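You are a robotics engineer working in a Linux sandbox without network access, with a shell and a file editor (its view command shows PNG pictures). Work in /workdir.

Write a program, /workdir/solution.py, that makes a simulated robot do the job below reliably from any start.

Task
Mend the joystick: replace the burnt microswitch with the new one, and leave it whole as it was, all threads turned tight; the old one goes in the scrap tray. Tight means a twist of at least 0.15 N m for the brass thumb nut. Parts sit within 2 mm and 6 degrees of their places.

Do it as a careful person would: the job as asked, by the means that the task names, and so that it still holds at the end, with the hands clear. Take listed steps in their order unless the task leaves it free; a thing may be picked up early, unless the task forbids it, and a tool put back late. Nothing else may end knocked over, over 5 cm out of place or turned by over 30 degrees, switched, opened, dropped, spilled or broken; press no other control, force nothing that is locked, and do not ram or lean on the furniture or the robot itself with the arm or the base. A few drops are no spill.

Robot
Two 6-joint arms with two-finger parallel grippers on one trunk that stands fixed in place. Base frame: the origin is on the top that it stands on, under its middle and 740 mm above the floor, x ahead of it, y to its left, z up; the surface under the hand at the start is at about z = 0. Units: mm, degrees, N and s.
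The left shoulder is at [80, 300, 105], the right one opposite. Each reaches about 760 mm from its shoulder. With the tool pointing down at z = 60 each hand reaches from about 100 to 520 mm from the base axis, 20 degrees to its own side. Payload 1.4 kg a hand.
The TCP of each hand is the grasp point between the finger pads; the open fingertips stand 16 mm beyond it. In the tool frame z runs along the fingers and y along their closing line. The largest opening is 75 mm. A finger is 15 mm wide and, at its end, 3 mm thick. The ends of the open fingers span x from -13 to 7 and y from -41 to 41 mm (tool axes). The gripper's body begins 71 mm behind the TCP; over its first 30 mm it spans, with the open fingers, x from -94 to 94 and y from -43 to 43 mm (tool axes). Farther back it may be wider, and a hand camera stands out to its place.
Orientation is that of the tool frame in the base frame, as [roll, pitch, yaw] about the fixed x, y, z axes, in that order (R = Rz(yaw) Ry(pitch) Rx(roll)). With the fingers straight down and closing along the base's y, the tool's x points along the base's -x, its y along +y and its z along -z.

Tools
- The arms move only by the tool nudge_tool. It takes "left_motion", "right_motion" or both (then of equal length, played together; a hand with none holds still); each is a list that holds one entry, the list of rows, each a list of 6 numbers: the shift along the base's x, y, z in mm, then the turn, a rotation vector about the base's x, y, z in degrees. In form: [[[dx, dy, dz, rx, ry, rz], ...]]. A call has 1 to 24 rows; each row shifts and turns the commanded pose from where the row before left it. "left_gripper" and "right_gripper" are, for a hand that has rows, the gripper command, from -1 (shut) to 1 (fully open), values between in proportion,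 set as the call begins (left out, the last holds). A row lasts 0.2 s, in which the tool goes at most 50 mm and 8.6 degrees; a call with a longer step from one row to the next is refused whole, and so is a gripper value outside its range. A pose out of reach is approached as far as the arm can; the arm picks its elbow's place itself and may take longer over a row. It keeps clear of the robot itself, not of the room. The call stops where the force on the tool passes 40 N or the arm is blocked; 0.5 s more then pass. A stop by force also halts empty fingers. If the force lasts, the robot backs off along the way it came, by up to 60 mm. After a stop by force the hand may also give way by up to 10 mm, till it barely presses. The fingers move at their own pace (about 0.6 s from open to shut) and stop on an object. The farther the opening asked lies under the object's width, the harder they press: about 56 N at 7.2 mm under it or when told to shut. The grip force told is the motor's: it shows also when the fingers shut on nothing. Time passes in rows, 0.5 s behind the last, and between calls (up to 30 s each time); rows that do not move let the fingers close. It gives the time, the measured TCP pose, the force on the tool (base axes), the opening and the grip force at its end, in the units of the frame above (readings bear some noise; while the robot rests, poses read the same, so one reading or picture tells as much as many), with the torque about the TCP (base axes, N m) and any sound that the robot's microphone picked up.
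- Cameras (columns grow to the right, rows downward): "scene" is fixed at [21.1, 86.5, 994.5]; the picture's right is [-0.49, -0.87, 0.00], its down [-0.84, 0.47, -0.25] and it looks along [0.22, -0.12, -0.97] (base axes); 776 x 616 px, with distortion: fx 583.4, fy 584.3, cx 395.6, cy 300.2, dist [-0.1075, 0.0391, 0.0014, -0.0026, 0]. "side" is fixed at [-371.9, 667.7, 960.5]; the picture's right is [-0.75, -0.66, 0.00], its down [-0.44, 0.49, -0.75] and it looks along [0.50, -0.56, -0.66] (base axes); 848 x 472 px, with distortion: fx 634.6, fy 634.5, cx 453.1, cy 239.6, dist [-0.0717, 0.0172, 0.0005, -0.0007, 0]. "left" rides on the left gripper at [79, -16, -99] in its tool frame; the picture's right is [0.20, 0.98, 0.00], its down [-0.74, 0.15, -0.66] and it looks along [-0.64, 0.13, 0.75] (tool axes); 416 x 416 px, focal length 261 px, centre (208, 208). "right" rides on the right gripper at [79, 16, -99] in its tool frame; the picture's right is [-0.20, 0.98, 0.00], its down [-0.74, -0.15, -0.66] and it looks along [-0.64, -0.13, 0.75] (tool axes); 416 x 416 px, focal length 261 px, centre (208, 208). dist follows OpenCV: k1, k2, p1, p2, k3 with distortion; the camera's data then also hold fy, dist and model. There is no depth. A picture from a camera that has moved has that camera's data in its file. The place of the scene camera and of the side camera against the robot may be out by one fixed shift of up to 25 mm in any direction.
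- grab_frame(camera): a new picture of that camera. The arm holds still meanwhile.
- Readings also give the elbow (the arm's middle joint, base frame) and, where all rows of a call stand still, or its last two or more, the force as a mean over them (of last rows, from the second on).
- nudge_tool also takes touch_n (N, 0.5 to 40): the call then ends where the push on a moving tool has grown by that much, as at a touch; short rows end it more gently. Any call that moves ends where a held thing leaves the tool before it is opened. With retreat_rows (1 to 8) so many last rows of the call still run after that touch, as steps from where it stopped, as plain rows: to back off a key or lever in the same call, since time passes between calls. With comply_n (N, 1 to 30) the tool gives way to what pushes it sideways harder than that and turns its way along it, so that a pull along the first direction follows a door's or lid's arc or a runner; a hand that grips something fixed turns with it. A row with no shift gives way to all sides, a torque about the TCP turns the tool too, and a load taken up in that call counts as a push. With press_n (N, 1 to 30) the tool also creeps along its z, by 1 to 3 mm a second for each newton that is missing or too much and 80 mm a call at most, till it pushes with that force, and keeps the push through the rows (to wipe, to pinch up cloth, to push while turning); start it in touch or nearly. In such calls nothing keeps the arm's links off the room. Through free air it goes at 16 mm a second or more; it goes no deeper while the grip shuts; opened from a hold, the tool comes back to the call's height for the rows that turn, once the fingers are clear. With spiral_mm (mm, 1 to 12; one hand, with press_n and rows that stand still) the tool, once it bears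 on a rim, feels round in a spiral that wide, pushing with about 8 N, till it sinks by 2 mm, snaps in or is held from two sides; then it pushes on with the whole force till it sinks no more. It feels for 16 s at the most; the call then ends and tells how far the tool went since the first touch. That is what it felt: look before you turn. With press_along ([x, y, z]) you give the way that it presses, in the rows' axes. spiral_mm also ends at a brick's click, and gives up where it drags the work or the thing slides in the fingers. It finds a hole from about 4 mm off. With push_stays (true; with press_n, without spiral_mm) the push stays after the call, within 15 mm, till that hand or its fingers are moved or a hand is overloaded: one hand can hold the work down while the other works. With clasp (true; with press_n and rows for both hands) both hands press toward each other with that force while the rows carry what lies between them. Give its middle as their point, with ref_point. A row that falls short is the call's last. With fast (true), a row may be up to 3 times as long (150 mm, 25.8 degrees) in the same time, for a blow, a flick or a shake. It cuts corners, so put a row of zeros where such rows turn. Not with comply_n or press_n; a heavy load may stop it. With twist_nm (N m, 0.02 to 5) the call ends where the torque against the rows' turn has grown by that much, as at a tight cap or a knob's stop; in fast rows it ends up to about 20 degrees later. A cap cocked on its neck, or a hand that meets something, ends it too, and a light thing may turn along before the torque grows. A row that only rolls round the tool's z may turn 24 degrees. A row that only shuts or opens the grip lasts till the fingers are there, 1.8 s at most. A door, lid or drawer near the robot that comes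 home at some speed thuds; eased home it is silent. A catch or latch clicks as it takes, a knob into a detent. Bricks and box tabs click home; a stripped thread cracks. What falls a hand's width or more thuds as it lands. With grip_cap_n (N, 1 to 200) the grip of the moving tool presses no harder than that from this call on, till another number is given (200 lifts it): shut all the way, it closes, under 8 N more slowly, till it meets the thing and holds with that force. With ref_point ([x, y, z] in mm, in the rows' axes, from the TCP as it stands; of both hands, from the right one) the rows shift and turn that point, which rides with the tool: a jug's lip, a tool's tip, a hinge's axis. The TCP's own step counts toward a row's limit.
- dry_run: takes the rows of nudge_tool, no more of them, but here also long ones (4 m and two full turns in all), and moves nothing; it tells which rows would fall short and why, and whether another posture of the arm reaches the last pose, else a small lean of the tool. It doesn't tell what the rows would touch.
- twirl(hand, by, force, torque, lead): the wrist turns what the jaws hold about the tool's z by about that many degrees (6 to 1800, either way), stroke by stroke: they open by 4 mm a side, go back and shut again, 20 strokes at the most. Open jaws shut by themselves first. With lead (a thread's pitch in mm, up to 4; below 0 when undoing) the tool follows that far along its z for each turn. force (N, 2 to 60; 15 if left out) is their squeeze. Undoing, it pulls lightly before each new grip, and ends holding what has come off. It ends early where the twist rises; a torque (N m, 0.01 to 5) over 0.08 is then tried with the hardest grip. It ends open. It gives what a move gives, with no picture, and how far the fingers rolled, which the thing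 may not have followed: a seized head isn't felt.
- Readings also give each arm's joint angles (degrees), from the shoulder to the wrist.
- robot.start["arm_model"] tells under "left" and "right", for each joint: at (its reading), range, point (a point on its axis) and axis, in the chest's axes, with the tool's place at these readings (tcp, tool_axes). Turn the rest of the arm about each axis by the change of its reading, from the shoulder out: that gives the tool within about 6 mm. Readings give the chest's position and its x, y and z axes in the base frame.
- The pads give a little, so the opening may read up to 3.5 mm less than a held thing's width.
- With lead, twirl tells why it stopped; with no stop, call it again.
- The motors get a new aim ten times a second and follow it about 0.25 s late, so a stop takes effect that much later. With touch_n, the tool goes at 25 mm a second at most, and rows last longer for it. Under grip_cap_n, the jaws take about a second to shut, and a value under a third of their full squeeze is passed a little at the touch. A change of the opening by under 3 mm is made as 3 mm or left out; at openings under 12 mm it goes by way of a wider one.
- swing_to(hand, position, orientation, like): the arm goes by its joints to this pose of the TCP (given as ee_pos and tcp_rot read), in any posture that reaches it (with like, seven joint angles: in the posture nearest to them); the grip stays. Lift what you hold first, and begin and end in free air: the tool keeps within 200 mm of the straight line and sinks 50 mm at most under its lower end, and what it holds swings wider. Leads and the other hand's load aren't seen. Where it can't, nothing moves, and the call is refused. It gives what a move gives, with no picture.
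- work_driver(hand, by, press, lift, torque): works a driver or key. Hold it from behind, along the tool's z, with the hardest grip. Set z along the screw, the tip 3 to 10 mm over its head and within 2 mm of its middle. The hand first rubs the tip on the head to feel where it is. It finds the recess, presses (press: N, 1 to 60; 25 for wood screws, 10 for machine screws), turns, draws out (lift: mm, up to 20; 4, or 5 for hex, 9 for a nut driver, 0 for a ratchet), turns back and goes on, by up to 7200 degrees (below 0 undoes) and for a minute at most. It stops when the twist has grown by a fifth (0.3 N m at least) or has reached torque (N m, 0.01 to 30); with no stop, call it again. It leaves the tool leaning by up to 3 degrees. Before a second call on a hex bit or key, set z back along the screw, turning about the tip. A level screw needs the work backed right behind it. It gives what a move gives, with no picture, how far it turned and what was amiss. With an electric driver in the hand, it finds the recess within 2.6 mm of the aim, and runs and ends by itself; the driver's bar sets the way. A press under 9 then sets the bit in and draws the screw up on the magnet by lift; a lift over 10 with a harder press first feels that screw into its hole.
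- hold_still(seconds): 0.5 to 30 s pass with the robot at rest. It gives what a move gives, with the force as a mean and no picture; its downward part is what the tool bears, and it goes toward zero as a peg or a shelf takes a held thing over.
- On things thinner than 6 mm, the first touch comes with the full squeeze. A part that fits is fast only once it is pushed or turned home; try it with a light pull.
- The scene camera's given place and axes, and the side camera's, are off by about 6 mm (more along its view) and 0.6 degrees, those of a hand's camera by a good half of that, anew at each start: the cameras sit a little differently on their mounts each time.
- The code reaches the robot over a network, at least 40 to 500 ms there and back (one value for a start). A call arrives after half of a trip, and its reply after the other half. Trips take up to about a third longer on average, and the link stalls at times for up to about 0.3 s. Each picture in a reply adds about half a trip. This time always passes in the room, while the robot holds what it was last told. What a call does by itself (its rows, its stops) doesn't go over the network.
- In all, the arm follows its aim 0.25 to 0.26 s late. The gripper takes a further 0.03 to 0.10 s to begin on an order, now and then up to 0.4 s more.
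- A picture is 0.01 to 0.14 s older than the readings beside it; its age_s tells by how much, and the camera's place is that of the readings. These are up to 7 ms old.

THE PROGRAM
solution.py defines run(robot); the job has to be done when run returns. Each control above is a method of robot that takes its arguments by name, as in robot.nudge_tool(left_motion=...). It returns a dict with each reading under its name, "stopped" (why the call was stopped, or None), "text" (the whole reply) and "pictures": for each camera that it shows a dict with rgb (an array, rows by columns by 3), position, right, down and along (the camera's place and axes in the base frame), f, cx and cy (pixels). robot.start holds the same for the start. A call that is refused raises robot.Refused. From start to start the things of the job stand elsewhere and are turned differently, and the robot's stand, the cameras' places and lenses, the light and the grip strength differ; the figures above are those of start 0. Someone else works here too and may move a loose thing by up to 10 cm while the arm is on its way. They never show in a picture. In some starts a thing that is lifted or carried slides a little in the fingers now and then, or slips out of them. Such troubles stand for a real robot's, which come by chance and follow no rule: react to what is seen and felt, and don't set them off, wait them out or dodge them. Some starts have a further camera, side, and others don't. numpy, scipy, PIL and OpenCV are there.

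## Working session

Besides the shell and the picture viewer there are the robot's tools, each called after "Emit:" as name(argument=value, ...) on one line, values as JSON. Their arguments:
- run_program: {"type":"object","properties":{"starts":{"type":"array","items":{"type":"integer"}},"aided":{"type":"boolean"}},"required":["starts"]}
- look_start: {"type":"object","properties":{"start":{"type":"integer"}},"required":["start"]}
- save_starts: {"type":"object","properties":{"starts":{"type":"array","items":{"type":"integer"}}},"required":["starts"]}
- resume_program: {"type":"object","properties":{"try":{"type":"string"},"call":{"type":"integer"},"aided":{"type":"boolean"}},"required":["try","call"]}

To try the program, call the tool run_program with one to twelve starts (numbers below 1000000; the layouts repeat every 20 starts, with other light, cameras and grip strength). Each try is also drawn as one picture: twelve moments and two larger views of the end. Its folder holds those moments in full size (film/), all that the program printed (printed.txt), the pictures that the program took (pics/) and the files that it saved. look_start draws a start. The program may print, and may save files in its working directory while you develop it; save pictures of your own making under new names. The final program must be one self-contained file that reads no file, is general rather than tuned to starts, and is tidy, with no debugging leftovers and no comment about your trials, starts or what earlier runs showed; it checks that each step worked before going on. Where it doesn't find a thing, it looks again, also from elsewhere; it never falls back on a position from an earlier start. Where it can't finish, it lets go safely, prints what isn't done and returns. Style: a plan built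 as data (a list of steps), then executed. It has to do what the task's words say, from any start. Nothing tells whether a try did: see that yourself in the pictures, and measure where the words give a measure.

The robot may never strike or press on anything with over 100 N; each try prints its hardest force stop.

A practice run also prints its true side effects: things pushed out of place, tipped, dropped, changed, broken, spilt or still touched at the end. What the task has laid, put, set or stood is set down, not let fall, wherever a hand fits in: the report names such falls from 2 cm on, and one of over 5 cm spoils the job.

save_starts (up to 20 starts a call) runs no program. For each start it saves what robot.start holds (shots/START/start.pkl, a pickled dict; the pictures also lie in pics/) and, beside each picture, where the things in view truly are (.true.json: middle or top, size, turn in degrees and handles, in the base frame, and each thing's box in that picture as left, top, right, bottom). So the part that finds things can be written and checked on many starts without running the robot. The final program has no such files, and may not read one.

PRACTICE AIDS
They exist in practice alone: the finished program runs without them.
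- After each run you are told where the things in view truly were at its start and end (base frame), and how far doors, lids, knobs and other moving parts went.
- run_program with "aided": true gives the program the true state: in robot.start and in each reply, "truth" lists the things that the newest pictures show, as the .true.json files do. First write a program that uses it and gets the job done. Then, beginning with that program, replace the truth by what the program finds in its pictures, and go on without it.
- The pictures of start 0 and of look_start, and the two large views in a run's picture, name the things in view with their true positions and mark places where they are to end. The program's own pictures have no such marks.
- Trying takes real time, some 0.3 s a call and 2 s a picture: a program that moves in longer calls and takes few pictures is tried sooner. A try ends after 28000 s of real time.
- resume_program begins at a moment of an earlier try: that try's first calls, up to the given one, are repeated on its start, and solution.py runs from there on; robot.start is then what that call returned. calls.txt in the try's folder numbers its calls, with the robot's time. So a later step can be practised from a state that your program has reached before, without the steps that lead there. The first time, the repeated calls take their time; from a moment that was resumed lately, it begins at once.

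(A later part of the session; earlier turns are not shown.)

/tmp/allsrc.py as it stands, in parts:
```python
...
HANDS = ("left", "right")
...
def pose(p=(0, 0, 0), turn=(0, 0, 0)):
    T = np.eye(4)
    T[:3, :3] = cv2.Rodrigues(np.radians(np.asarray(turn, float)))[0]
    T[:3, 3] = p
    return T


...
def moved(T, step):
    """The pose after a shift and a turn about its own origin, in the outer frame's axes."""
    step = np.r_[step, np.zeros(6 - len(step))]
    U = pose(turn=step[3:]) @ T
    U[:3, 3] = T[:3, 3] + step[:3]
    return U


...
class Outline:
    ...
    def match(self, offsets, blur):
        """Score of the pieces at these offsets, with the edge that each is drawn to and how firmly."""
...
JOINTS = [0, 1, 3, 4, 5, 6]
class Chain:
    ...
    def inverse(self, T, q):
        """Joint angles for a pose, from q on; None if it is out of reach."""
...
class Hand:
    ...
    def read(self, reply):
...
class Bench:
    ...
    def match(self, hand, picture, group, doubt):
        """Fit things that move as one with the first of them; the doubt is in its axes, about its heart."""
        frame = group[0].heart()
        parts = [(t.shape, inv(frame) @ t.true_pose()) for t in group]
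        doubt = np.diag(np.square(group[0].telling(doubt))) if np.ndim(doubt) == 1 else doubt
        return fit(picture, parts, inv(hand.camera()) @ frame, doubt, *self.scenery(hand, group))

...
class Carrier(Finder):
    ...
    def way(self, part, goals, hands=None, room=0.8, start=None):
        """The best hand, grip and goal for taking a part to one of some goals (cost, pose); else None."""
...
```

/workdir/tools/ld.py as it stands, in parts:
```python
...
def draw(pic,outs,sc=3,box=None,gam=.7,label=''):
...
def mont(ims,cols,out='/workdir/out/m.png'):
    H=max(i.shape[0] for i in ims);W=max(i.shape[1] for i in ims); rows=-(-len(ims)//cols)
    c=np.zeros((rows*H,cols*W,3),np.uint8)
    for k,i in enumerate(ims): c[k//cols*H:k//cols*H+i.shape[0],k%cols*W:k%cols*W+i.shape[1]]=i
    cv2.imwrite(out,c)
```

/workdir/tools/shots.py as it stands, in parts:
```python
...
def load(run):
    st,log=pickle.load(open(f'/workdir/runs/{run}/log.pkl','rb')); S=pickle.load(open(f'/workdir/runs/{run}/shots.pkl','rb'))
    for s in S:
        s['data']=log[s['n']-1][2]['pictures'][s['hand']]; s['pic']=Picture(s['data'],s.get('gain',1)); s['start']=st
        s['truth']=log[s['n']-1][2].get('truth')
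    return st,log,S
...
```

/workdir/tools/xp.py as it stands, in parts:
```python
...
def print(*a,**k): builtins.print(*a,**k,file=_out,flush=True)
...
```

Emit:
run_program(starts=[0,1,2,5,8,13], aided=true)

```text
start 0: the program ran to its end; ended at 228 s after 138 calls; force stops 0; side effects: none; picture: runs/013_start0/film.png
truly, at the start (base frame, mm): microswitch middle [195.0, 153.0, 15.0], turned 58.0 degrees; link board middle [248.0, -10.0, 101.0], turned -90.0 degrees; gate plate middle [248.0, -10.0, 109.0], turned -90.0 degrees; dust guard middle [248.0, -10.0, 118.0], turned -90.0 degrees; brass thumb nut middle [248.0, 35.0, 128.0], turned -90.0 degrees; brass thumb nut middle [248.0, -55.0, 128.0], turned -90.0 degrees; burnt microswitch middle [222.0, -10.0, 93.0], turned 90.0 degrees; scrap tray top [240.0, -225.0, 14.0], turned -90.0 degrees; duster middle [299.0, 435.0, 23.0], its own corners [[287.0, 523.0, 25.0], [280.0, 437.0, 5.0], [260.0, 379.0, 10.0], [378.0, 436.0, 6.0]], 19% lying open; scrap tray middle [240.0, -225.0, 21.0], turned -90.0 degrees; rag tub middle [290.0, 435.0, 20.0], turned -90.0 degrees; joystick leaflet middle [581.0, -85.0, 133.0], turned -87.0 degrees; fuses case middle [667.0, 342.0, 32.0], turned -92.0 degrees; joystick kit board middle [320.0, -10.0, 5.0], turned -90.0 degrees; arcade joystick middle [248.0, -10.0, 70.0], turned -90.0 degrees; springs case middle [660.0, 510.0, 32.0], turned -87.0 degrees
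truly, at the end (base frame, mm): microswitch middle [195.0, 153.0, 15.0], turned 57.0 degrees; link board middle [248.0, -10.0, 101.0], turned -90.0 degrees; gate plate middle [248.0, -10.0, 109.0], turned -90.0 degrees; dust guard middle [248.0, -10.0, 118.0], turned -90.0 degrees; brass thumb nut middle [248.0, 35.0, 128.0], turned 113.0 degrees; brass thumb nut middle [248.0, -55.0, 128.0], turned -90.0 degrees; burnt microswitch middle [222.0, -10.0, 93.0], turned 90.0 degrees; scrap tray top [240.0, -225.0, 14.0], turned -90.0 degrees; arcade joystick middle [248.0, -10.0, 70.0], turned -90.0 degrees; joystick kit board middle [320.0, -10.0, 5.0], turned -90.0 degrees; scrap tray middle [240.0, -225.0, 21.0], turned -90.0 degrees; joystick leaflet middle [581.0, -85.0, 133.0], turned -87.0 degrees; duster middle [299.0, 435.0, 23.0], its own corners [[287.0, 523.0, 25.0], [280.0, 437.0, 5.0], [260.0, 379.0, 10.0], [378.0, 436.0, 6.0]], 19% lying open; rag tub middle [290.0, 435.0, 20.0], turned -90.0 degrees

start 1: the program ran to its end; ended at 236 s after 141 calls; force stops 0; side effects: none; picture: runs/013_start1/film.png
truly, at the start (base frame, mm): microswitch middle [83.0, 51.0, 5.0], turned 141.0 degrees; microswitch middle [198.0, -34.0, 93.0], turned 0.0 degrees; link board middle [198.0, -60.0, 101.0], turned -90.0 degrees; gate plate middle [198.0, -60.0, 109.0], turned -90.0 degrees; dust guard middle [198.0, -60.0, 118.0], turned -90.0 degrees; brass thumb nut middle [198.0, -15.0, 128.0], turned -90.0 degrees; brass thumb nut middle [198.0, -105.0, 128.0], turned -90.0 degrees; burnt microswitch middle [172.0, -60.0, 93.0], turned 90.0 degrees; scrap tray top [188.0, -186.0, 14.0], turned 4.0 degrees; duster middle [249.0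, 385.0, 23.0], its own corners [[237.0, 473.0, 25.0], [230.0, 387.0, 5.0], [210.0, 329.0, 10.0], [328.0, 386.0, 6.0]], 19% lying open; rag tub middle [240.0, 385.0, 20.0], turned -90.0 degrees; fuses case middle [617.0, 292.0, 32.0], turned -92.0 degrees; scrap tray middle [188.0, -186.0, 21.0], turned 4.0 degrees; joystick leaflet middle [564.0, -85.0, 133.0], turned -90.0 degrees; springs case middle [610.0, 460.0, 32.0], turned -87.0 degrees; joystick kit board middle [270.0, -60.0, 5.0], turned -90.0 degrees
truly, at the end (base frame, mm): microswitch middle [83.0, 51.0, 5.0], turned 141.0 degrees; microswitch middle [197.0, -34.0, 93.0], turned 0.0 degrees; link board middle [198.0, -60.0, 101.0], turned -90.0 degrees; gate plate middle [198.0, -60.0, 109.0], turned -90.0 degrees; dust guard middle [198.0, -60.0, 118.0], turned -90.0 degrees; brass thumb nut middle [198.0, -15.0, 128.0], turned -90.0 degrees; brass thumb nut middle [197.0, -105.0, 128.0], turned 128.0 degrees; burnt microswitch middle [172.0, -60.0, 93.0], turned 90.0 degrees; scrap tray top [188.0, -186.0, 14.0], turned 4.0 degrees; arcade joystick middle [198.0, -60.0, 70.0], turned -90.0 degrees; scrap tray middle [188.0, -186.0, 21.0], turned 4.0 degrees; joystick kit board middle [270.0, -60.0, 5.0], turned -90.0 degrees; duster middle [249.0, 385.0, 23.0], its own corners [[237.0, 473.0, 25.0], [230.0, 387.0, 5.0], [210.0, 329.0, 10.0], [328.0, 386.0, 6.0]], 19% lying open; rag tub middle [240.0, 385.0, 20.0], turned -90.0 degrees; joystick leaflet middle [564.0, -85.0, 133.0], turned -90.0 degrees; springs case middle [610.0, 460.0, 32.0], turned -87.0 degrees

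start 2: the program ran to its end; ended at 226 s after 142 calls; force stops 0; side effects: none; picture: runs/013_start2/film.png
truly, at the start (base frame, mm): microswitch middle [83.0, 101.0, 5.0], turned -78.0 degrees; link board middle [248.0, 90.0, 101.0], turned -90.0 degrees; gate plate middle [248.0, 90.0, 109.0], turned -90.0 degrees; dust guard middle [248.0, 90.0, 118.0], turned -90.0 degrees; brass thumb nut middle [248.0, 135.0, 128.0], turned -90.0 degrees; brass thumb nut middle [248.0, 45.0, 128.0], turned -90.0 degrees; burnt microswitch middle [222.0, 90.0, 93.0], turned 90.0 degrees; scrap tray top [240.0, -125.0, 14.0], turned -90.0 degrees; joystick kit board middle [320.0, 90.0, 5.0], turned -90.0 degrees; scrap tray middle [240.0, -125.0, 21.0], turned -90.0 degrees; arcade joystick middle [248.0, 90.0, 70.0], turned -90.0 degrees; duster middle [299.0, 535.0, 23.0], its own corners [[287.0, 623.0, 25.0], [280.0, 537.0, 5.0], [260.0, 479.0, 10.0], [378.0, 536.0, 6.0]], 19% lying open; rag tub middle [290.0, 535.0, 20.0], turned -90.0 degrees; hinges case middle [657.0, -415.0, 32.0], turned -95.0 degrees; fuses case middle [667.0, 442.0, 32.0], turned -92.0 degrees; joystick leaflet middle [580.0, 27.0, 133.0], turned -92.0 degrees
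truly, at the end (base frame, mm): microswitch middle [83.0, 101.0, 5.0], turned -78.0 degrees; link board middle [249.0, 90.0, 101.0], turned -90.0 degrees; gate plate middle [249.0, 90.0, 109.0], turned -90.0 degrees; dust guard middle [249.0, 90.0, 118.0], turned -90.0 degrees; brass thumb nut middle [249.0, 135.0, 128.0], turned -81.0 degrees; brass thumb nut middle [249.0, 45.0, 128.0], turned -90.0 degrees; burnt microswitch middle [223.0, 90.0, 93.0], turned 90.0 degrees; scrap tray top [240.0, -125.0, 14.0], turned -90.0 degrees; arcade joystick middle [249.0, 90.0, 70.0], turned -90.0 degrees; joystick kit board middle [320.0, 90.0, 5.0], turned -90.0 degrees; scrap tray middle [240.0, -125.0, 21.0], turned -90.0 degrees; joystick leaflet middle [580.0, 27.0, 133.0], turned -92.0 degrees; duster middle [299.0, 535.0, 23.0], its own corners [[287.0, 623.0, 25.0], [280.0, 537.0, 5.0], [260.0, 479.0, 10.0], [378.0, 536.0, 6.0]], 19% lying open; rag tub middle [290.0, 535.0, 20.0], turned -90.0 degrees

start 5: the program ran to its end; ended at 235 s after 141 calls; force stops 0; side effects: none; picture: runs/013_start5/film.png
truly, at the start (base frame, mm): microswitch middle [250.0, 203.0, 15.0], turned -46.0 degrees; microswitch middle [274.0, 90.0, 93.0], turned -90.0 degrees; microswitch middle [248.0, 116.0, 93.0], turned 0.0 degrees; link board middle [248.0, 90.0, 101.0], turned -90.0 degrees; gate plate middle [248.0, 90.0, 109.0], turned -90.0 degrees; dust guard middle [248.0, 90.0, 118.0], turned -90.0 degrees; brass thumb nut middle [248.0, 135.0, 128.0], turned -90.0 degrees; brass thumb nut middle [248.0, 45.0, 128.0], turned -90.0 degrees; burnt microswitch middle [222.0, 90.0, 93.0], turned 90.0 degrees; scrap tray top [240.0, -125.0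, 14.0], turned -90.0 degrees; joystick kit board middle [320.0, 90.0, 5.0], turned -90.0 degrees; scrap tray middle [240.0, -125.0, 21.0], turned -90.0 degrees; arcade joystick middle [248.0, 90.0, 70.0], turned -90.0 degrees; duster middle [299.0, 535.0, 23.0], its own corners [[287.0, 623.0, 25.0], [280.0, 537.0, 5.0], [260.0, 479.0, 10.0], [378.0, 536.0, 6.0]], 19% lying open; rag tub middle [290.0, 535.0, 20.0], turned -90.0 degrees; hinges case middle [657.0, -415.0, 32.0], turned -95.0 degrees
truly, at the end (base frame, mm): microswitch middle [250.0, 203.0, 15.0], turned -46.0 degrees; microswitch middle [247.0, 116.0, 93.0], turned 0.0 degrees; link board middle [248.0, 90.0, 101.0], turned -90.0 degrees; gate plate middle [248.0, 90.0, 109.0], turned -90.0 degrees; dust guard middle [248.0, 90.0, 118.0], turned -90.0 degrees; brass thumb nut middle [248.0, 135.0, 128.0], turned 89.0 degrees; brass thumb nut middle [248.0, 45.0, 128.0], turned -90.0 degrees; burnt microswitch middle [222.0, 90.0, 93.0], turned 90.0 degrees; scrap tray top [240.0, -125.0, 14.0], turned -90.0 degrees; arcade joystick middle [248.0, 90.0, 70.0], turned -90.0 degrees; joystick kit board middle [320.0, 90.0, 5.0], turned -90.0 degrees; scrap tray middle [240.0, -125.0, 21.0], turned -90.0 degrees; joystick leaflet middle [605.0, 73.0, 133.0], turned -86.0 degrees; duster middle [299.0, 535.0, 23.0], its own corners [[287.0, 623.0, 25.0], [280.0, 537.0, 5.0], [260.0, 479.0, 10.0], [378.0, 536.0, 6.0]], 19% lying open; rag tub middle [290.0, 535.0, 20.0], turned -90.0 degrees

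start 8: the program ran to its end; ended at 222 s after 141 calls; force stops 0; side effects: none; picture: runs/013_start8/film.png
truly, at the start (base frame, mm): microswitch middle [111.0, 51.0, 5.0], turned -58.0 degrees; microswitch middle [248.0, -34.0, 93.0], turned 0.0 degrees; link board middle [248.0, -60.0, 101.0], turned -90.0 degrees; gate plate middle [248.0, -60.0, 109.0], turned -90.0 degrees; dust guard middle [248.0, -60.0, 118.0], turned -90.0 degrees; brass thumb nut middle [248.0, -15.0, 128.0], turned -90.0 degrees; brass thumb nut middle [248.0, -105.0, 128.0], turned -90.0 degrees; burnt microswitch middle [222.0, -60.0, 93.0], turned 90.0 degrees; scrap tray top [240.0, -275.0, 14.0], turned -90.0 degrees; duster middle [299.0, 385.0, 23.0], its own corners [[287.0, 473.0, 25.0], [280.0, 387.0, 5.0], [260.0, 329.0, 10.0], [378.0, 386.0, 6.0]], 19% lying open; rag tub middle [290.0, 385.0, 20.0], turned -90.0 degrees; scrap tray middle [240.0, -275.0, 21.0], turned -90.0 degrees; joystick kit board middle [320.0, -60.0, 5.0], turned -90.0 degrees; fuses case middle [667.0, 292.0, 32.0], turned -92.0 degrees; arcade joystick middle [248.0, -60.0, 70.0], turned -90.0 degrees; joystick leaflet middle [587.0, -50.0, 133.0], turned -88.0 degrees
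truly, at the end (base frame, mm): microswitch middle [111.0, 51.0, 5.0], turned -58.0 degrees; microswitch middle [248.0, -35.0, 93.0], turned -1.0 degrees; link board middle [248.0, -61.0, 101.0], turned -91.0 degrees; gate plate middle [248.0, -61.0, 109.0], turned -91.0 degrees; dust guard middle [248.0, -61.0, 118.0], turned -91.0 degrees; brass thumb nut middle [248.0, -16.0, 128.0], turned -91.0 degrees; brass thumb nut middle [247.0, -106.0, 128.0], turned -66.0 degrees; burnt microswitch middle [222.0, -60.0, 93.0], turned 89.0 degrees; scrap tray top [240.0, -275.0, 14.0], turned -90.0 degrees; arcade joystick middle [248.0, -61.0, 70.0], turned -91.0 degrees; joystick kit board middle [320.0, -60.0, 5.0], turned -90.0 degrees; duster middle [299.0, 385.0, 23.0], its own corners [[287.0, 473.0, 25.0], [280.0, 387.0, 5.0], [260.0, 329.0, 10.0], [378.0, 386.0, 6.0]], 19% lying open; rag tub middle [290.0, 385.0, 20.0], turned -90.0 degrees; scrap tray middle [240.0, -275.0, 21.0], turned -90.0 degrees; joystick leaflet middle [587.0, -50.0, 133.0], turned -88.0 degrees

start 13: the program ran to its end; ended at 257 s after 145 calls; force stops 0; side effects: none; picture: runs/013_start13/film.png
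truly, at the start (base frame, mm): microswitch middle [115.0, -152.0, 5.0], turned -144.0 degrees; link board middle [248.0, -110.0, 101.0], turned -90.0 degrees; gate plate middle [248.0, -110.0, 109.0], turned -90.0 degrees; dust guard middle [248.0, -110.0, 118.0], turned -90.0 degrees; brass thumb nut middle [248.0, -65.0, 128.0], turned -90.0 degrees; brass thumb nut middle [248.0, -155.0, 128.0], turned -90.0 degrees; burnt microswitch middle [222.0, -110.0, 93.0], turned 90.0 degrees; scrap tray top [240.0, -325.0, 14.0], turned -90.0 degrees; duster middle [299.0, 335.0, 23.0], its own corners [[287.0, 423.0, 25.0], [280.0, 337.0, 5.0], [260.0, 279.0, 10.0], [378.0, 336.0, 6.0]], 19% lying open; rag tub middle [290.0, 335.0, 20.0], turned -90.0 degrees; scrap tray middle [240.0, -325.0, 21.0], turned -90.0 degrees; joystick kit board middle [320.0, -110.0, 5.0], turned -90.0 degrees; arcade joystick middle [248.0, -110.0, 70.0], turned -90.0 degrees; joystick leaflet middle [597.0, -92.0, 133.0], turned -96.0 degrees; fuses case middle [667.0, 242.0, 32.0], turned -92.0 degrees; springs case middle [660.0, 410.0, 32.0], turned -87.0 degrees
truly, at the end (base frame, mm): microswitch middle [115.0, -152.0, 5.0], turned -144.0 degrees; link board middle [249.0, -110.0, 101.0], turned -91.0 degrees; gate plate middle [249.0, -110.0, 109.0], turned -91.0 degrees; dust guard middle [249.0, -110.0, 118.0], turned -91.0 degrees; brass thumb nut middle [249.0, -65.0, 128.0], turned -90.0 degrees; brass thumb nut middle [248.0, -155.0, 128.0], turned -154.0 degrees; burnt microswitch middle [223.0, -110.0, 93.0], turned 89.0 degrees; scrap tray top [240.0, -325.0, 14.0], turned -90.0 degrees; arcade joystick middle [249.0, -110.0, 70.0], turned -91.0 degrees; joystick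 kit board middle [320.0, -110.0, 5.0], turned -90.0 degrees; duster middle [299.0, 335.0, 23.0], its own corners [[287.0, 423.0, 25.0], [280.0, 337.0, 5.0], [260.0, 279.0, 10.0], [378.0, 336.0, 6.0]], 19% lying open; scrap tray middle [240.0, -325.0, 21.0], turned -90.0 degrees; rag tub middle [290.0, 335.0, 20.0], turned -90.0 degrees; joystick leaflet middle [597.0, -92.0, 133.0], turned -96.0 degrees
```

```bash
cd /workdir; python3 - <<'EOF'
import re
for n in (0,1,2,5,8,13):
    t=open(f'runs/013_start{n}/dev.txt').read().split('\n')
    T=[l for l in t if l.startswith('tight') or l.startswith('loose')]
    rows=[]
    for l in T:
        m=re.match(r"(\w)\w+ (\d+) lag (\S+) M (\S+) (\S+) (.*) \[\((\S+),.*\((\S+), \[(.*)\]\)\]",l)
        if m: rows.append(m.groups())
    print(n,'grip',rows[0][4],'heard',set(r[5] for r in rows))
    for j,name in ((2,'lag'),(3,'M  '),(6,'nut')): print('  ',name,' '.join('%5s'%(r[j].replace('0.','.') if j!=6 else r[j][:-2]) for r in rows))
EOF
```

```text
0 grip 56.3 heard {'None'}
   lag  1.44  1.45  2.25  2.36  2.86  3.06  3.17  2.97  2.47  1.97  1.77  2.18  2.28  2.38  2.69  2.89  2.79  2.40  2.00  1.31 -2.04 -2.73 -2.53 -1.83 -1.83 -1.73 -2.03 -2.13 -2.33 -2.53
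   M     .14    .2   .28   .31   .34   .38   .42   .36   .34    .3   .25    .2   .28   .29   .31   .38   .32   .33   .23    .2  -.38  -.35  -.35   -.3  -.21  -.26  -.32  -.29  -.31   -.3
   nut   123   123   122   119   117   114   113   113   113   112   112   112   112   112   112   111   111   111   111   111   111   111   112   112   112   112   112   113   113   113
1 grip 60.5 heard {'None'}
   lag  2.37  2.37  2.57  2.77  2.47  2.97  2.77  3.27  2.97  3.27  3.47  3.67  3.47  3.57  3.27  3.28  2.58  3.17  3.47  3.57   .05 -2.45 -2.36 -2.75 -2.75 -2.55 -2.65 -2.84 -3.44 -2.94
   M     .18   .24   .28   .25   .31   .29    .3   .33   .38    .3   .35   .37   .38   .44   .45   .36   .38   .35   .39   .39  -.07  -.34   -.3   -.4  -.44  -.33  -.28  -.37  -.44   -.4
   nut   162   158   154   150   146   143   138   135   131   127   124   120   118   115   114   114   114   114   114   114   114   114   116   118   118   121   125   128   128   128
2 grip 50.9 heard {'None'}
   lag  2.58  2.29  1.79  2.09  2.90  3.20  3.51  3.82  3.62  2.93  2.73  1.74  2.04  3.05  3.35  3.46  2.76  2.67  2.68  2.38 -1.30 -2.81 -2.81 -2.91 -2.51 -1.82 -2.02 -2.52 -3.52 -3.22
   M     .29   .27   .23   .29   .34    .4   .51   .54   .44   .36   .29   .18   .24   .45   .47   .44   .39   .33   .27   .28  -.16   -.4  -.38  -.41  -.32  -.25  -.29  -.33  -.39  -.37
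   nut   -76   -77   -77   -77   -78   -80   -83   -85   -86   -86   -86   -86   -86   -86   -87   -87   -87   -87   -87   -88   -87   -87   -87   -87   -87   -86   -86   -86   -85   -81
5 grip 58.2 heard {'None'}
   lag  1.06  1.67  2.37  2.17  2.58  3.18  2.58  2.68  2.68  2.78  3.29  3.29  1.39   .99  1.09  1.99  1.49  1.29  1.29  2.19  -.97 -1.66 -2.26 -2.76 -3.36 -2.96 -3.56 -2.55 -2.05  -.95
   M     .17   .22   .23   .23   .27   .39    .3   .27   .31   .35   .36   .38   .14   .16   .14   .22   .09   .15   .13   .17  -.12  -.19  -.23  -.35  -.42  -.38  -.43  -.37  -.29  -.16
   nut   144   144   143   139   136   134   130   127   123   119   116   112   106   102    98    95    90    86    82    80    80    80    80    82    84    88    89    89    89    89
8 grip 50.3 heard {'None'}
   lag  2.05   .75   .25   .76   .34   .00   .10  -.01  -.31  -.00  -.21  -.31  -.32  -.12  -.42  -.40  -.31  -.53  -.52  -.43  -.34  -.33  -.23   .06  -.23   .17   .27  -.12   .17   .28
   M     .28  -.03   .06   .13   .01    .0    .0   .02   .04   .01  -.02  -.01  -.03   .04   .03  -.01   .01   .05   .01    .0    .0  -.03   .03   .01  -.02  -.01  -.01    .0    .0  -.04
   nut   -66   -66   -66   -66   -66   -66   -66   -66   -66   -66   -66   -66   -66   -66   -66   -66   -66   -66   -66   -66   -66   -66   -66   -66   -66   -66   -66   -66   -66   -66
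13 grip 59.0 heard {'None'}
   lag  1.73  1.83  2.72  2.91  3.41  3.80  4.00  3.59  2.99  2.68  2.47  2.77  2.87  3.06  3.16  3.36  3.35  2.84  2.24  1.94 -1.59 -3.29 -2.99 -2.60 -2.09 -1.99 -2.09 -2.68 -2.98 -2.88
   M     .16   .19   .27   .39   .42   .43   .53   .38   .32    .3   .22   .38   .35   .34   .37   .38   .41   .32   .26   .14  -.25  -.45  -.42   -.3  -.17  -.25  -.18  -.28  -.38  -.38
   nut  -146  -146  -146  -148  -151  -153  -154  -154  -154  -154  -155  -155  -155  -155  -155  -156  -156  -156  -156  -156  -156  -156  -156  -155  -155  -155  -155  -155  -154  -154
```

```bash
cd /workdir && for n in 0 1 2 5 8 13; do echo "--- $n"; awk '/^\[.*brass/{p=1} p{print} /\(\) \{\}/{if(p)exit}' runs/013_start$n/dev.txt | grep -v "fit #\|trim" | sed -E "s/'brass '/n/g; s/, \('arcade.*//; s/\.0\b//g; s/\(n, \[[0-9, -]*\], -90, 0\),? ?//; s/ +/ /g; s/w [0-9.]+ //; s/ t [0-9.]+//; s/(miss \[ ?[-0-9.]+ [-0-9.]+ [-0-9.]+)[^]]*/\1/" | cut -c1-120 | paste -sd' ' | fold -w 240; done
```

```text
--- 0
[-0.16 0.06 17.13] [(n, [250, 36, 145], 145, 1),   #36 miss [ 1.73 0.45 -0.1] F [0.9 0.5 2.2] 15.9  truth [(n, [250, 36, 136], 144, 1),   #38 miss [ 1.02 0.45 5.2] F [0.4 1.1 3.6] 16.2  truth [(n, [250, 36, 136], 145, 2),   stroke #40 61 -1
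75 (3,) {'press': 3} miss [ 0.94 0.22 -0.47] F [-0.7 -3.1 2.6] M 0.05 15 h 5.75  truth [(n, [248, -55, 128], -90, 0)  comes_off #42 miss [-0.72 -0.38 -4.47] F [-0.2 1.6 -3.8] 15.9  comes_off #43 miss [-0.18 -0.18 -0.17] F [ 0.5 -2.8 0. ] 15
.1  stroke #44 -175 61 () {} miss [-0.73 -1.12 -0.91] F [ 1.9 -1.9 0.5] M -0.03 0 h 5.75
--- 1
[-0.79 -0.01 17.03] [(n, [197, -105, 144], -173, 0)  #39 miss [-0.64 -1.3 -1.78] F [ 0. -1. 3.] 16.4  truth [(n, [198, -105, 134], -175, 0)  #41 miss [-0.5 -1.54 3.5] F [-0.8 0.4 3.9] 17  truth [(n, [198, -105, 134], -175, 0)  stroke #43 17
9 -65 (3,) {'press': 3} miss [-0.57 -0.88 -0.79] F [0. 0.5 1.3] M 0.04 17.1 h 5.72  truth [(n, [198, -105, 133], -59, 0)  comes_off #45 miss [ 0.5 -1.14 -4.52] F [-1.9 -0.7 -5.2] 16.9  comes_off #46 miss [ 0.06 -1.02 -0.69] F [ 1.2 -0.1 1.2
] 17  stroke #47 -65 179 () {} miss [ 1.07 -1.53 -0.06] F [ 0.4 0.5 -0.4] M -0.01 0 h 5.72
--- 2
[-0.28 -0.05 17.1 ] [(n, [249, 135, 146], 65, 0),   #41 miss [ 1.38 0.57 -0.3] F [ 0. -0.9 0.5] 15  truth [(n, [252, 135, 137], 65, 0),   #43 miss [ 0.57 0.75 3.91] F [1.7 0.3 4.3] 14.4  truth [(n, [251, 136, 136], 65, 1),   stroke #45 79 -
165 (3,) {'press': 3} miss [-1.42 0.37 -1.09] F [-1.2 -0.8 2.1] M 0.05 14.3 h 5.72  truth [(n, [248, 135, 134], -174, 0),   comes_off #47 miss [-2.51 -0.63 -4.74] F [ 0.4 1. -4.9] 14.3  comes_off #48 miss [-2.46 -0.22 -0.76] F [-1.3 -0.6 0.
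5] 14.1  stroke #49 -165 79 () {} miss [-1.35 -1.91 0.89] F [ 1.7 -0.6 0.5] M 0 0.1 h 5.72
--- 5
[-0.09 -0.01 17.15] [(n, [250, 135, 143], 175, 0),   #39 miss [-0.62 1.2 -0.16] F [ 1.7 0.7 -0.1] 15.5  truth [(n, [248, 135, 135], 174, 0),   #41 miss [-0.4 1.17 4.19] F [0.4 1.2 5.1] 16.4  truth [(n, [248, 135, 134], 174, 0),   stroke #43
 83 -157 (3,) {'press': 3} miss [ 1.38 4. -0.13] F [1.1 0.3 1.9] M 0.03 15.7 h 5.74  truth [(n, [248, 135, 133], -66, 0),   comes_off #45 miss [ 0.78 3.12 -3.5] F [ 0.6 0.9 -4.3] 16  comes_off #46 miss [ 0.87 2.87 0.31] F [1.1 0.6 0.8] 16.1
  stroke #47 -157 83 () {} miss [-0.82 -0.29 0.88] F [ 0.5 -0.5 1.5] M -0.04 0 h 5.74
--- 8
[ 0.84 -0.16 17.24] [(n, [240, -105, 140], 131, 2)  #39 miss [-1.37 -0.98 1.18] F [-1.7 -1.1 -1.8] 8.9  truth [(n, [243, -106, 136], 132, 1)  #41 miss [-1.45 -1.13 6.46] F [-1.4 1. 4.5] 8.7  truth [(n, [243, -106, 135], 132, 1)  stroke #43 
165 -79 (3,) {'press': 3} miss [ 0.67 0.12 -0.05] F [ 0.1 -1.7 1.2] M 0.03 13.2 h 5.72  truth [(n, [247, -105, 134], -113, 0)  comes_off #45 miss [ 1.55 -0.73 -4.04] F [-0.8 0.3 -4.6] 13.3  comes_off #46 miss [ 0.99 -0.35 0.04] F [ 1.7 -0.6
 0.6] 13.6  stroke #47 -79 165 () {} miss [ 3.03 -0.51 -0.14] F [0.6 0.8 0.9] M 0 0 h 5.72
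--- 13
[-1.11 -0.13 16.98] [(n, [245, -152, 143], 63, 1)  #43 miss [-1.49 0.04 -0.5] F [-0.7 0.3 1.9] 17.5  truth [(n, [246, -152, 136], 63, 2)  #45 miss [-1.07 -0.05 4.63] F [-0.6 0.5 5.7] 16.4  truth [(n, [247, -152, 136], 63, 2)  stroke #47 158
 -86 (3,) {'press': 3} miss [-0.16 -1.97 -0.44] F [ 1.2 -0.4 1.8] M 0.04 16.8 h 5.72  truth [(n, [248, -155, 134], -177, 0)  comes_off #49 miss [ 0.3 -2.52 -4.16] F [-1. -1.3 -5. ] 16.5  comes_off #50 miss [ 0.32 -2.48 -0.1] F [ 2.4 -1. -0.
5] 17.1  stroke #51 -86 158 () {} miss [ 3.19 -2.27 0.94] F [0.4 0.9 0.8] M 0.02 0.1 h 5.72
```

```bash
cd /workdir && python3 - <<'EOF'
import pickle,numpy as np
for n,h in ((5,'left'),(1,'right')):
    st,log=pickle.load(open(f'runs/013_start{n}/log.pkl','rb'))
    i0=[i for i,(a,k,r) in enumerate(log) if k.get(h+'_gripper')==-1][0]
    print(n,set(k for a,_,r in log for k in r)-set(log[0][2]) )
    for a,k,r in log[i0:i0+62:2] if 0 else [x for x in log[i0:] if x[0]=='nudge_tool'][:31:1 if n==5 else 3]:
        print(r[h+'_ee_pos'],r[h+'_tcp_rot'][2],r[h+'_contact_force'],r[h+'_ft_torque'],r[h+'_grip_width'],r[h+'_gripper_force'])
EOF
for n in 1 5 0; do grep -A1 "stroke.*(3,) {}" runs/013_start$n/dev.txt | grep truth | sed -E "s/'brass '/n/g; s/, \('arcade.*//; s/\.0\b//g; s/\(n, \[[0-9, -]*\], -90, 0\),? ?//" | paste -sd' '; done
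```

```text
5 {'right_elbow', 'left_tcp_rot', 'left_ee_pos', 'time_s', 'chest axes', 'right_contact_force', 'right_mean force', 'left_joint angles', 'left_contact_force', 'right_tcp_rot', 'left_elbow', "right joints allow a turn about the tool's z of", 'left_mean force', 'left_grip_width', 'right_ee_pos', 'chest position', 'right_joint angles', 'left_ft_torque', 'right_ft_torque', 'left_gripper_force', 'right_grip_width', 'right_gripper_force', "left joints allow a turn about the tool's z of"}
[249.3, 135.1, 137.4] 179.6 [0.6, 0.2, 1.8] [0.15, 0.07, -0.05] 22.8 58.2
[248.3, 134.6, 137.5] 176.6 [-0.5, -1.2, -1.0] [0.08, 0.03, 0.17] 22.4 58.2
[249.1, 134.5, 137.5] 173.2 [0.0, -0.2, 1.6] [-0.07, -0.03, 0.22] 22.4 58.0
[249.0, 134.3, 137.4] 169.9 [-0.3, -1.1, 1.0] [0.1, 0.1, 0.23] 22.4 58.0
[249.3, 134.3, 137.4] 165.7 [0.6, -0.3, 1.3] [0.08, 0.09, 0.23] 22.4 58.3
[249.5, 134.2, 137.4] 162.1 [-0.3, -1.7, 1.4] [0.23, 0.01, 0.27] 22.4 58.1
[249.7, 134.4, 137.5] 158.7 [-1.2, -1.1, 0.1] [0.15, -0.04, 0.39] 22.4 58.0
[249.8, 134.2, 137.4] 154.1 [0.8, 0.8, -0.7] [0.0, 0.1, 0.3] 22.4 57.9
[250.0, 134.2, 137.4] 150.2 [-0.5, -1.1, 1.0] [0.2, 0.0, 0.27] 22.4 58.3
[250.0, 134.1, 137.4] 146.2 [0.4, -2.2, 1.5] [0.03, 0.06, 0.31] 22.4 58.1
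[250.0, 134.0, 137.3] 142.3 [-0.4, 0.9, -0.9] [-0.05, 0.09, 0.35] 22.4 58.0
[250.2, 133.9, 137.2] 138.8 [-1.0, -2.2, 1.9] [0.26, -0.27, 0.36] 22.4 58.1
[250.4, 133.9, 137.2] 134.8 [-0.7, -1.4, 0.7] [0.16, -0.06, 0.38] 22.4 58.2
[250.4, 133.7, 137.3] 128.9 [-0.5, -0.3, -1.9] [-0.06, 0.04, 0.14] 22.4 58.1
[250.5, 133.5, 137.2] 124.5 [1.1, -1.4, 1.5] [0.03, 0.02, 0.16] 22.4 58.4
[250.3, 133.5, 137.2] 120.6 [-0.1, 0.4, -1.9] [-0.03, -0.03, 0.14] 22.4 57.8
[250.4, 133.4, 137.2] 117.5 [-0.3, 0.2, -2.1] [-0.05, -0.16, 0.22] 22.4 58.0
[250.4, 133.2, 137.2] 113.0 [-0.2, -0.2, -1.2] [-0.02, -0.23, 0.09] 22.4 58.0
[250.5, 132.9, 137.2] 108.8 [-0.5, 0.2, -1.0] [0.04, -0.26, 0.15] 22.4 58.0
[250.8, 132.7, 137.1] 104.8 [-0.6, -0.5, 1.5] [0.02, -0.17, 0.13] 22.4 58.0
[250.7, 132.7, 137.1] 101.7 [-0.5, -1.1, 1.0] [0.01, -0.25, 0.17] 22.4 57.9
[251.5, 133.5, 136.8] 102.8 [-2.9, 0.5, -0.6] [0.11, -0.27, -0.12] 22.4 57.4
[251.5, 133.7, 137.1] 106.1 [-0.7, 0.0, -0.7] [0.0, -0.01, -0.19] 22.4 57.6
[251.3, 134.0, 137.0] 109.5 [-1.0, 0.3, -1.2] [0.05, -0.13, -0.23] 22.4 57.5
[251.3, 134.0, 136.7] 113.0 [-0.6, -1.2, -1.4] [0.15, -0.14, -0.35] 22.4 58.1
[251.1, 134.2, 136.7] 116.4 [-0.7, 0.0, -1.0] [0.01, -0.1, -0.42] 22.4 58.6
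[251.0, 134.7, 137.1] 120.8 [-2.0, 0.3, -1.7] [0.18, -0.19, -0.38] 22.4 57.7
[250.9, 134.8, 137.2] 124.2 [-0.7, 0.1, -1.5] [0.08, -0.18, -0.43] 22.8 58.0
[250.8, 135.1, 137.1] 129.2 [-1.7, -1.5, -0.5] [0.05, -0.1, -0.37] 22.8 58.0
[250.2, 135.3, 137.5] 133.7 [-1.2, 0.0, -1.4] [-0.04, -0.01, -0.29] 22.8 58.1
[250.4, 135.0, 137.5] 138.8 [0.6, -0.6, 1.7] [0.05, -0.02, -0.16] 22.8 58.3
1 {'right_elbow', 'left_tcp_rot', 'left_ee_pos', 'time_s', 'chest axes', 'right_contact_force', 'right_mean force', 'left_joint angles', 'left_contact_force', 'right_tcp_rot', 'left_elbow', "right joints allow a turn about the tool's z of", 'left_mean force', 'left_grip_width', 'right_ee_pos', 'chest position', 'right_joint angles', 'left_ft_torque', 'right_ft_torque', 'left_gripper_force', 'right_grip_width', 'right_gripper_force', "left joints allow a turn about the tool's z of"}
[192.2, -100.4, 139.5] -84.7 [0.8, -0.3, 1.0] [-0.01, 0.14, 0.01] 22.7 60.3
[193.0, -100.2, 139.5] -94.1 [0.2, 0.3, 0.6] [-0.16, 0.18, 0.28] 22.7 60.6
[193.3, -100.2, 139.5] -105.7 [0.0, -0.9, -1.8] [0.05, 0.01, 0.29] 22.7 60.0
[193.6, -100.2, 139.4] -117.7 [-1.0, -3.0, -1.5] [0.24, 0.06, 0.38] 22.7 60.0
[194.1, -100.4, 139.9] -129.0 [1.6, 0.7, 0.0] [0.1, 0.24, 0.37] 22.7 60.1
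[193.7, -101.1, 140.0] -141.4 [1.3, -0.8, -1.0] [0.08, 0.06, 0.45] 22.8 60.1
[194.8, -100.5, 140.4] -153.5 [1.5, -0.2, -0.5] [0.1, 0.07, 0.35] 22.6 60.0
[194.4, -99.6, 140.3] -160.4 [-1.3, -2.2, -2.3] [0.26, -0.01, -0.07] 22.6 59.9
[194.3, -99.3, 140.1] -151.2 [-1.7, -0.7, -1.5] [-0.02, -0.07, -0.4] 22.6 60.0
[193.3, -99.4, 139.9] -139.1 [-1.3, -1.2, -1.1] [-0.19, -0.18, -0.28] 22.7 59.8
[192.8, -99.3, 140.1] -127.4 [0.0, 0.3, -2.3] [-0.12, -0.23, -0.4] 22.8 59.9
      truth [(n, [198, -105, 128], 176, 0)       truth [(n, [198, -105, 128], 164, 0)       truth [(n, [198, -105, 128], 163, 0)
      truth [(n, [248, 135, 128], 175, 0),        truth [(n, [248, 135, 128], 153, 0),        truth [(n, [248, 135, 128], 144, 0), 
      truth [(n, [248, 35, 128], -170, 0),        truth [(n, [248, 35, 128], 125, 0),        truth [(n, [248, 35, 128], 123, 0), 
```

```bash
cd /workdir && tail -n 60 runs/013_start8/dev.txt | grep -B12 -A2 "jaws.* 0 " | cut -c1-170; cat > /tmp/v.py <<'EOF'
exec(open('/workdir/tools/shots.py').read().split("if __name__")[0])
ims=[]
for run in ('013_start8','013_start5'):
    st,log,S=load(run)
    h=S[-1]['hand']; i0=[i for i,(a,k,r) in enumerate(log) if k.get(h+'_gripper')==-1][0]
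    k=[j for j,s in enumerate(S) if s['n']<=i0][-1]
    for j in ((k,k+1,k+2,k+4) if run[-1]=='8' else (k,k+8,k+14,k+26)): ims.append(draw(S[j]['pic'],[],2.2,(138,140,140,140),label=run[-2:]+' %d'%(j-k)))
mont(ims,4)
EOF
python3 /tmp/v.py
```

```text
    stroke #67 -79 165 () {} miss [ 2.15 -1.39  0.64 -0.24 -0.54 -0.24] F [1.  0.4 0.8] M -0.02 w 40.1 0.1 h 0.30 t 165.0
    stroke #68 165 -79 (3,) {} miss [-1.87  3.1   0.2   0.51  0.18  0.51] F [1.5 0.5 1.6] M 0.1 w 23.4 11.7 h -0.37 t 168.7
      truth [('brass ', [248.0, -15.0, 128.0], -90.0, 0), ('brass ', [247.0, -105.0, 128.0], -48.0, 0), ('arcade', [247.0, -60.0, 70.0], -90.0, 0)]
    stroke #70 -79 165 () {} miss [ 0.09 -1.7   0.32 -0.19  0.07 -0.31] F [2.2 0.6 1.5] M -0.02 w 40.3 0.1 h 0.00 t 172.5
    fit #71 sight joystick 0.67 261 [-0.97  0.3   0.69  0.07  0.36 -0.19]
    stroke #72 165 -79 (3,) {} miss [-2.02  6.31  0.86  1.52  0.2   1.01] F [2.4 1.1 0.5] M 0.12 w 23.6 15.2 h -0.67 t 176.4
      truth [('brass ', [248.0, -15.0, 128.0], -90.0, 0), ('brass ', [247.0, -105.0, 128.0], -65.0, 0), ('arcade', [247.0, -60.0, 70.0], -90.0, 0)]
    stroke #74 -79 83 () {} miss [-3.6  -9.1   1.2  -2.33  0.73 -0.05] F [ 1.3 -1.3  1. ] M -0.06 w 39.5 0.4 h 0.00 t 179.4
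    fit #75 sight joystick 0.77 167 [-0.78  3.34  1.52  0.1  -0.48 -0.07]
    trim #76 miss [-2.35  5.21 -0.01  1.24  0.25  0.06] F [ 0.7 -0.5  0.6] w 39.5 0.0 t 180.8
    trim #77 miss [ 0.12  6.01 -0.    1.52 -0.01  0.12] F [-1.7  0.   0.5] w 39.3 0.1 t 181.8
      truth [('brass ', [248.0, -15.0, 128.0], -90.0, 0), ('brass ', [247.0, -105.0, 128.0], -65.0, 0), ('arcade', [247.0, -60.0, 70.0], -90.0, 0)]
    jaws #79 0 22.4 49.7 [-1.4  0.8  0.2]
tight 4 lag 2.05 M 0.28 50.3 None [(-66.0, [247.0, -105.0]), (-90.0, [247.0, -60.0])]
tight 8 lag 0.75 M -0.03 49.5 None [(-66.0, [247.0, -105.0]), (-90.0, [247.0, -60.0])]
```

View /workdir/out/m.png

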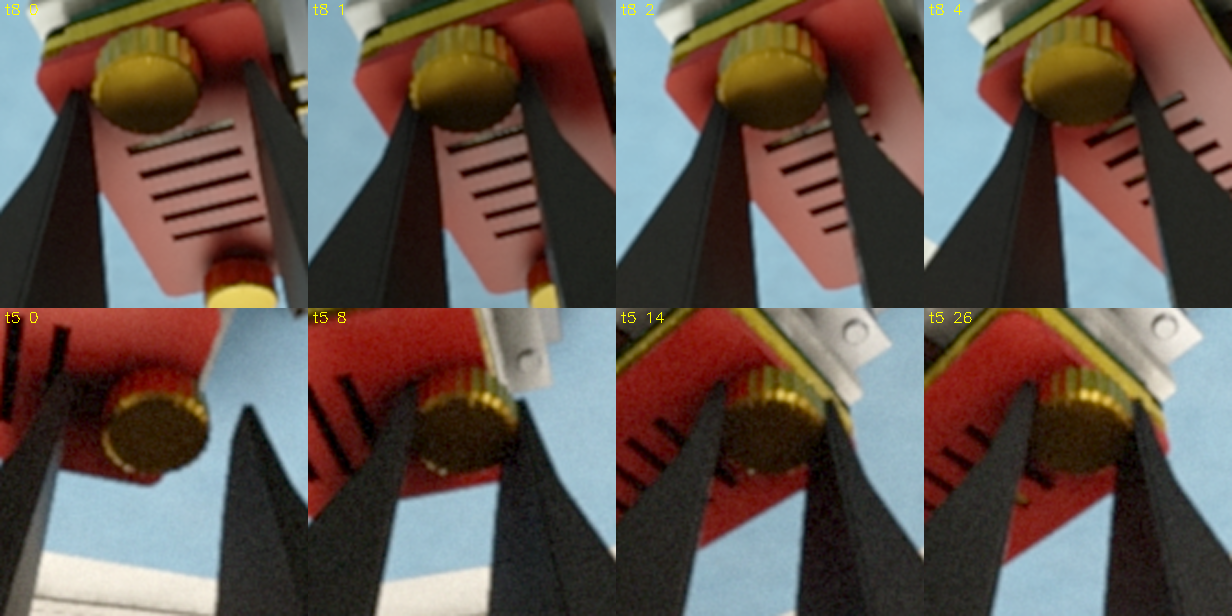

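```bash
cd /workdir && cat > tools/lag2.py <<'EOF'
# per-joint command-minus-reading after each call, from the logs
import sys; sys.argv=sys.argv
exec(open('/workdir/tools/ld.py').read())
def lags(run,hand):
    st,log=pickle.load(open(f'/workdir/runs/{run}/log.pkl','rb')); ch=Chain(st,hand)
    def rd(r):
        T=pose(r[hand+'_ee_pos']); T[:3,:3]=Rotation.from_euler('xyz',r[hand+'_tcp_rot'],degrees=True).as_matrix(); return T,ch.inverse(T,np.array(r[hand+'_joint angles'])[JOINTS])
    C,q=rd(st); out=[]; qc=q
    for i,(n,k,r) in enumerate(log):
        if hand+'_motion' not in k: continue
        path=[qc]
        for row in k[hand+'_motion'][0]: C=moved(C,np.array(row)); path.append(ch.inverse(C,path[-1]))
        T,q1=rd(r); qc=path[-1]
        if r['stopped'] or any('out of reach' in x for x in r): C,qc=T,q1; q=q1; out.append(None); continue
        P=np.array(path); way=np.zeros(6)
        for j in range(6):
            d=P[-1,j]-P[:,j]; big=np.flatnonzero(abs(d)>0.5); way[j]=np.sign(d[big[-1]]) if len(big) else 0
        out.append((i+1,qc-q1,way,q1-q,r[hand+'_gripper_force'],q1,r[hand+'_grip_width'])); q=q1
    return out
if __name__=='__main__':
    for run in sys.argv[1:]:
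        for hand in HANDS:
            o=[x for x in lags(run,hand) if x is not None and x[4]<3]
            if len(o)<12: continue
            L=np.array([x[1] for x in o]); W=np.array([x[2] for x in o]); D=np.array([x[3] for x in o]); s=''
            for j in range(6):
                m=(W[:,j]!=0)&(abs(D[:,j])>.3); A=np.c_[np.ones(m.sum()),W[m,j]]; c=np.linalg.lstsq(A,L[m,j],rcond=None)[0]
                s+=' | %5.2f %4.2f ±%.2f'%(*c,np.std(L[m,j]-A@c))
            print(run[2:3]+run[9:],hand[0],s)
EOF
python3 tools/lag2.py 012_start{0,1,2,3,5,6,8,9,12,13,16,19} 013_start8
```

```text
20 l  | -0.08 0.17 ±0.12 | -0.03 0.51 ±0.28 |  0.11 0.44 ±0.38 | -0.04 0.27 ±0.29 | -0.06 0.03 ±0.17 | -0.11 0.27 ±0.17
21 r  |  0.02 0.26 ±0.18 |  0.03 0.46 ±0.21 |  0.04 0.43 ±0.25 | -0.04 0.18 ±0.24 | -0.03 0.21 ±0.17 |  0.06 0.28 ±0.25
22 l  | -0.16 0.15 ±0.13 | -0.13 0.30 ±0.24 | -0.01 0.41 ±0.43 | -0.03 0.23 ±0.25 |  0.11 0.23 ±0.19 | -0.21 0.24 ±0.20
23 l  |  0.10 0.19 ±0.23 |  0.21 0.70 ±0.78 | -0.50 0.69 ±1.11 |  0.18 0.22 ±0.38 | -0.13 0.11 ±0.25 |  0.11 0.37 ±0.28
25 l  |  0.05 0.21 ±0.21 | -0.05 0.36 ±0.24 | -0.06 0.29 ±0.27 |  0.03 0.23 ±0.24 | -0.05 0.30 ±0.13 |  0.04 0.34 ±0.22
26 l  |  0.06 0.11 ±0.20 |  0.21 0.45 ±0.30 | -0.33 0.58 ±0.56 | -0.03 0.30 ±0.18 |  0.01 0.13 ±0.13 | -0.04 0.26 ±0.23
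28 r  | -0.09 0.25 ±0.27 | -0.12 0.34 ±0.26 | -0.08 0.38 ±0.23 |  0.27 0.17 ±0.25 | -0.02 0.19 ±0.16 | -0.17 0.28 ±0.28
29 l  | -0.02 0.23 ±0.12 |  0.09 0.35 ±0.26 | -0.15 0.24 ±0.32 |  0.03 0.18 ±0.21 | -0.09 0.23 ±0.23 |  0.01 0.18 ±0.22
212 l  |  0.01 0.17 ±0.18 | -0.03 0.37 ±0.21 | -0.06 0.36 ±0.17 |  0.09 0.23 ±0.12 | -0.02 0.22 ±0.13 | -0.04 0.29 ±0.23
213 r  | -0.23 0.19 ±0.15 | -0.05 0.41 ±0.25 |  0.00 0.45 ±0.23 | -0.04 0.28 ±0.21 |  0.00 0.22 ±0.11 | -0.11 0.14 ±0.36
216 l  | -0.19 0.15 ±0.15 |  0.05 0.35 ±0.27 | -0.21 0.34 ±0.28 |  0.18 0.17 ±0.24 | -0.17 0.25 ±0.15 | -0.28 0.25 ±0.20
219 r  |  0.04 0.25 ±0.15 | -0.15 0.39 ±0.27 | -0.04 0.48 ±0.22 |  0.03 0.19 ±0.25 |  0.01 0.32 ±0.15 | -0.07 0.46 ±0.15
38 r  | -0.08 0.32 ±0.13 |  0.13 0.45 ±0.07 | -0.23 0.34 ±0.10 |  0.01 0.11 ±0.67 | -0.25 0.01 ±0.43 | -0.03 0.31 ±0.16
```

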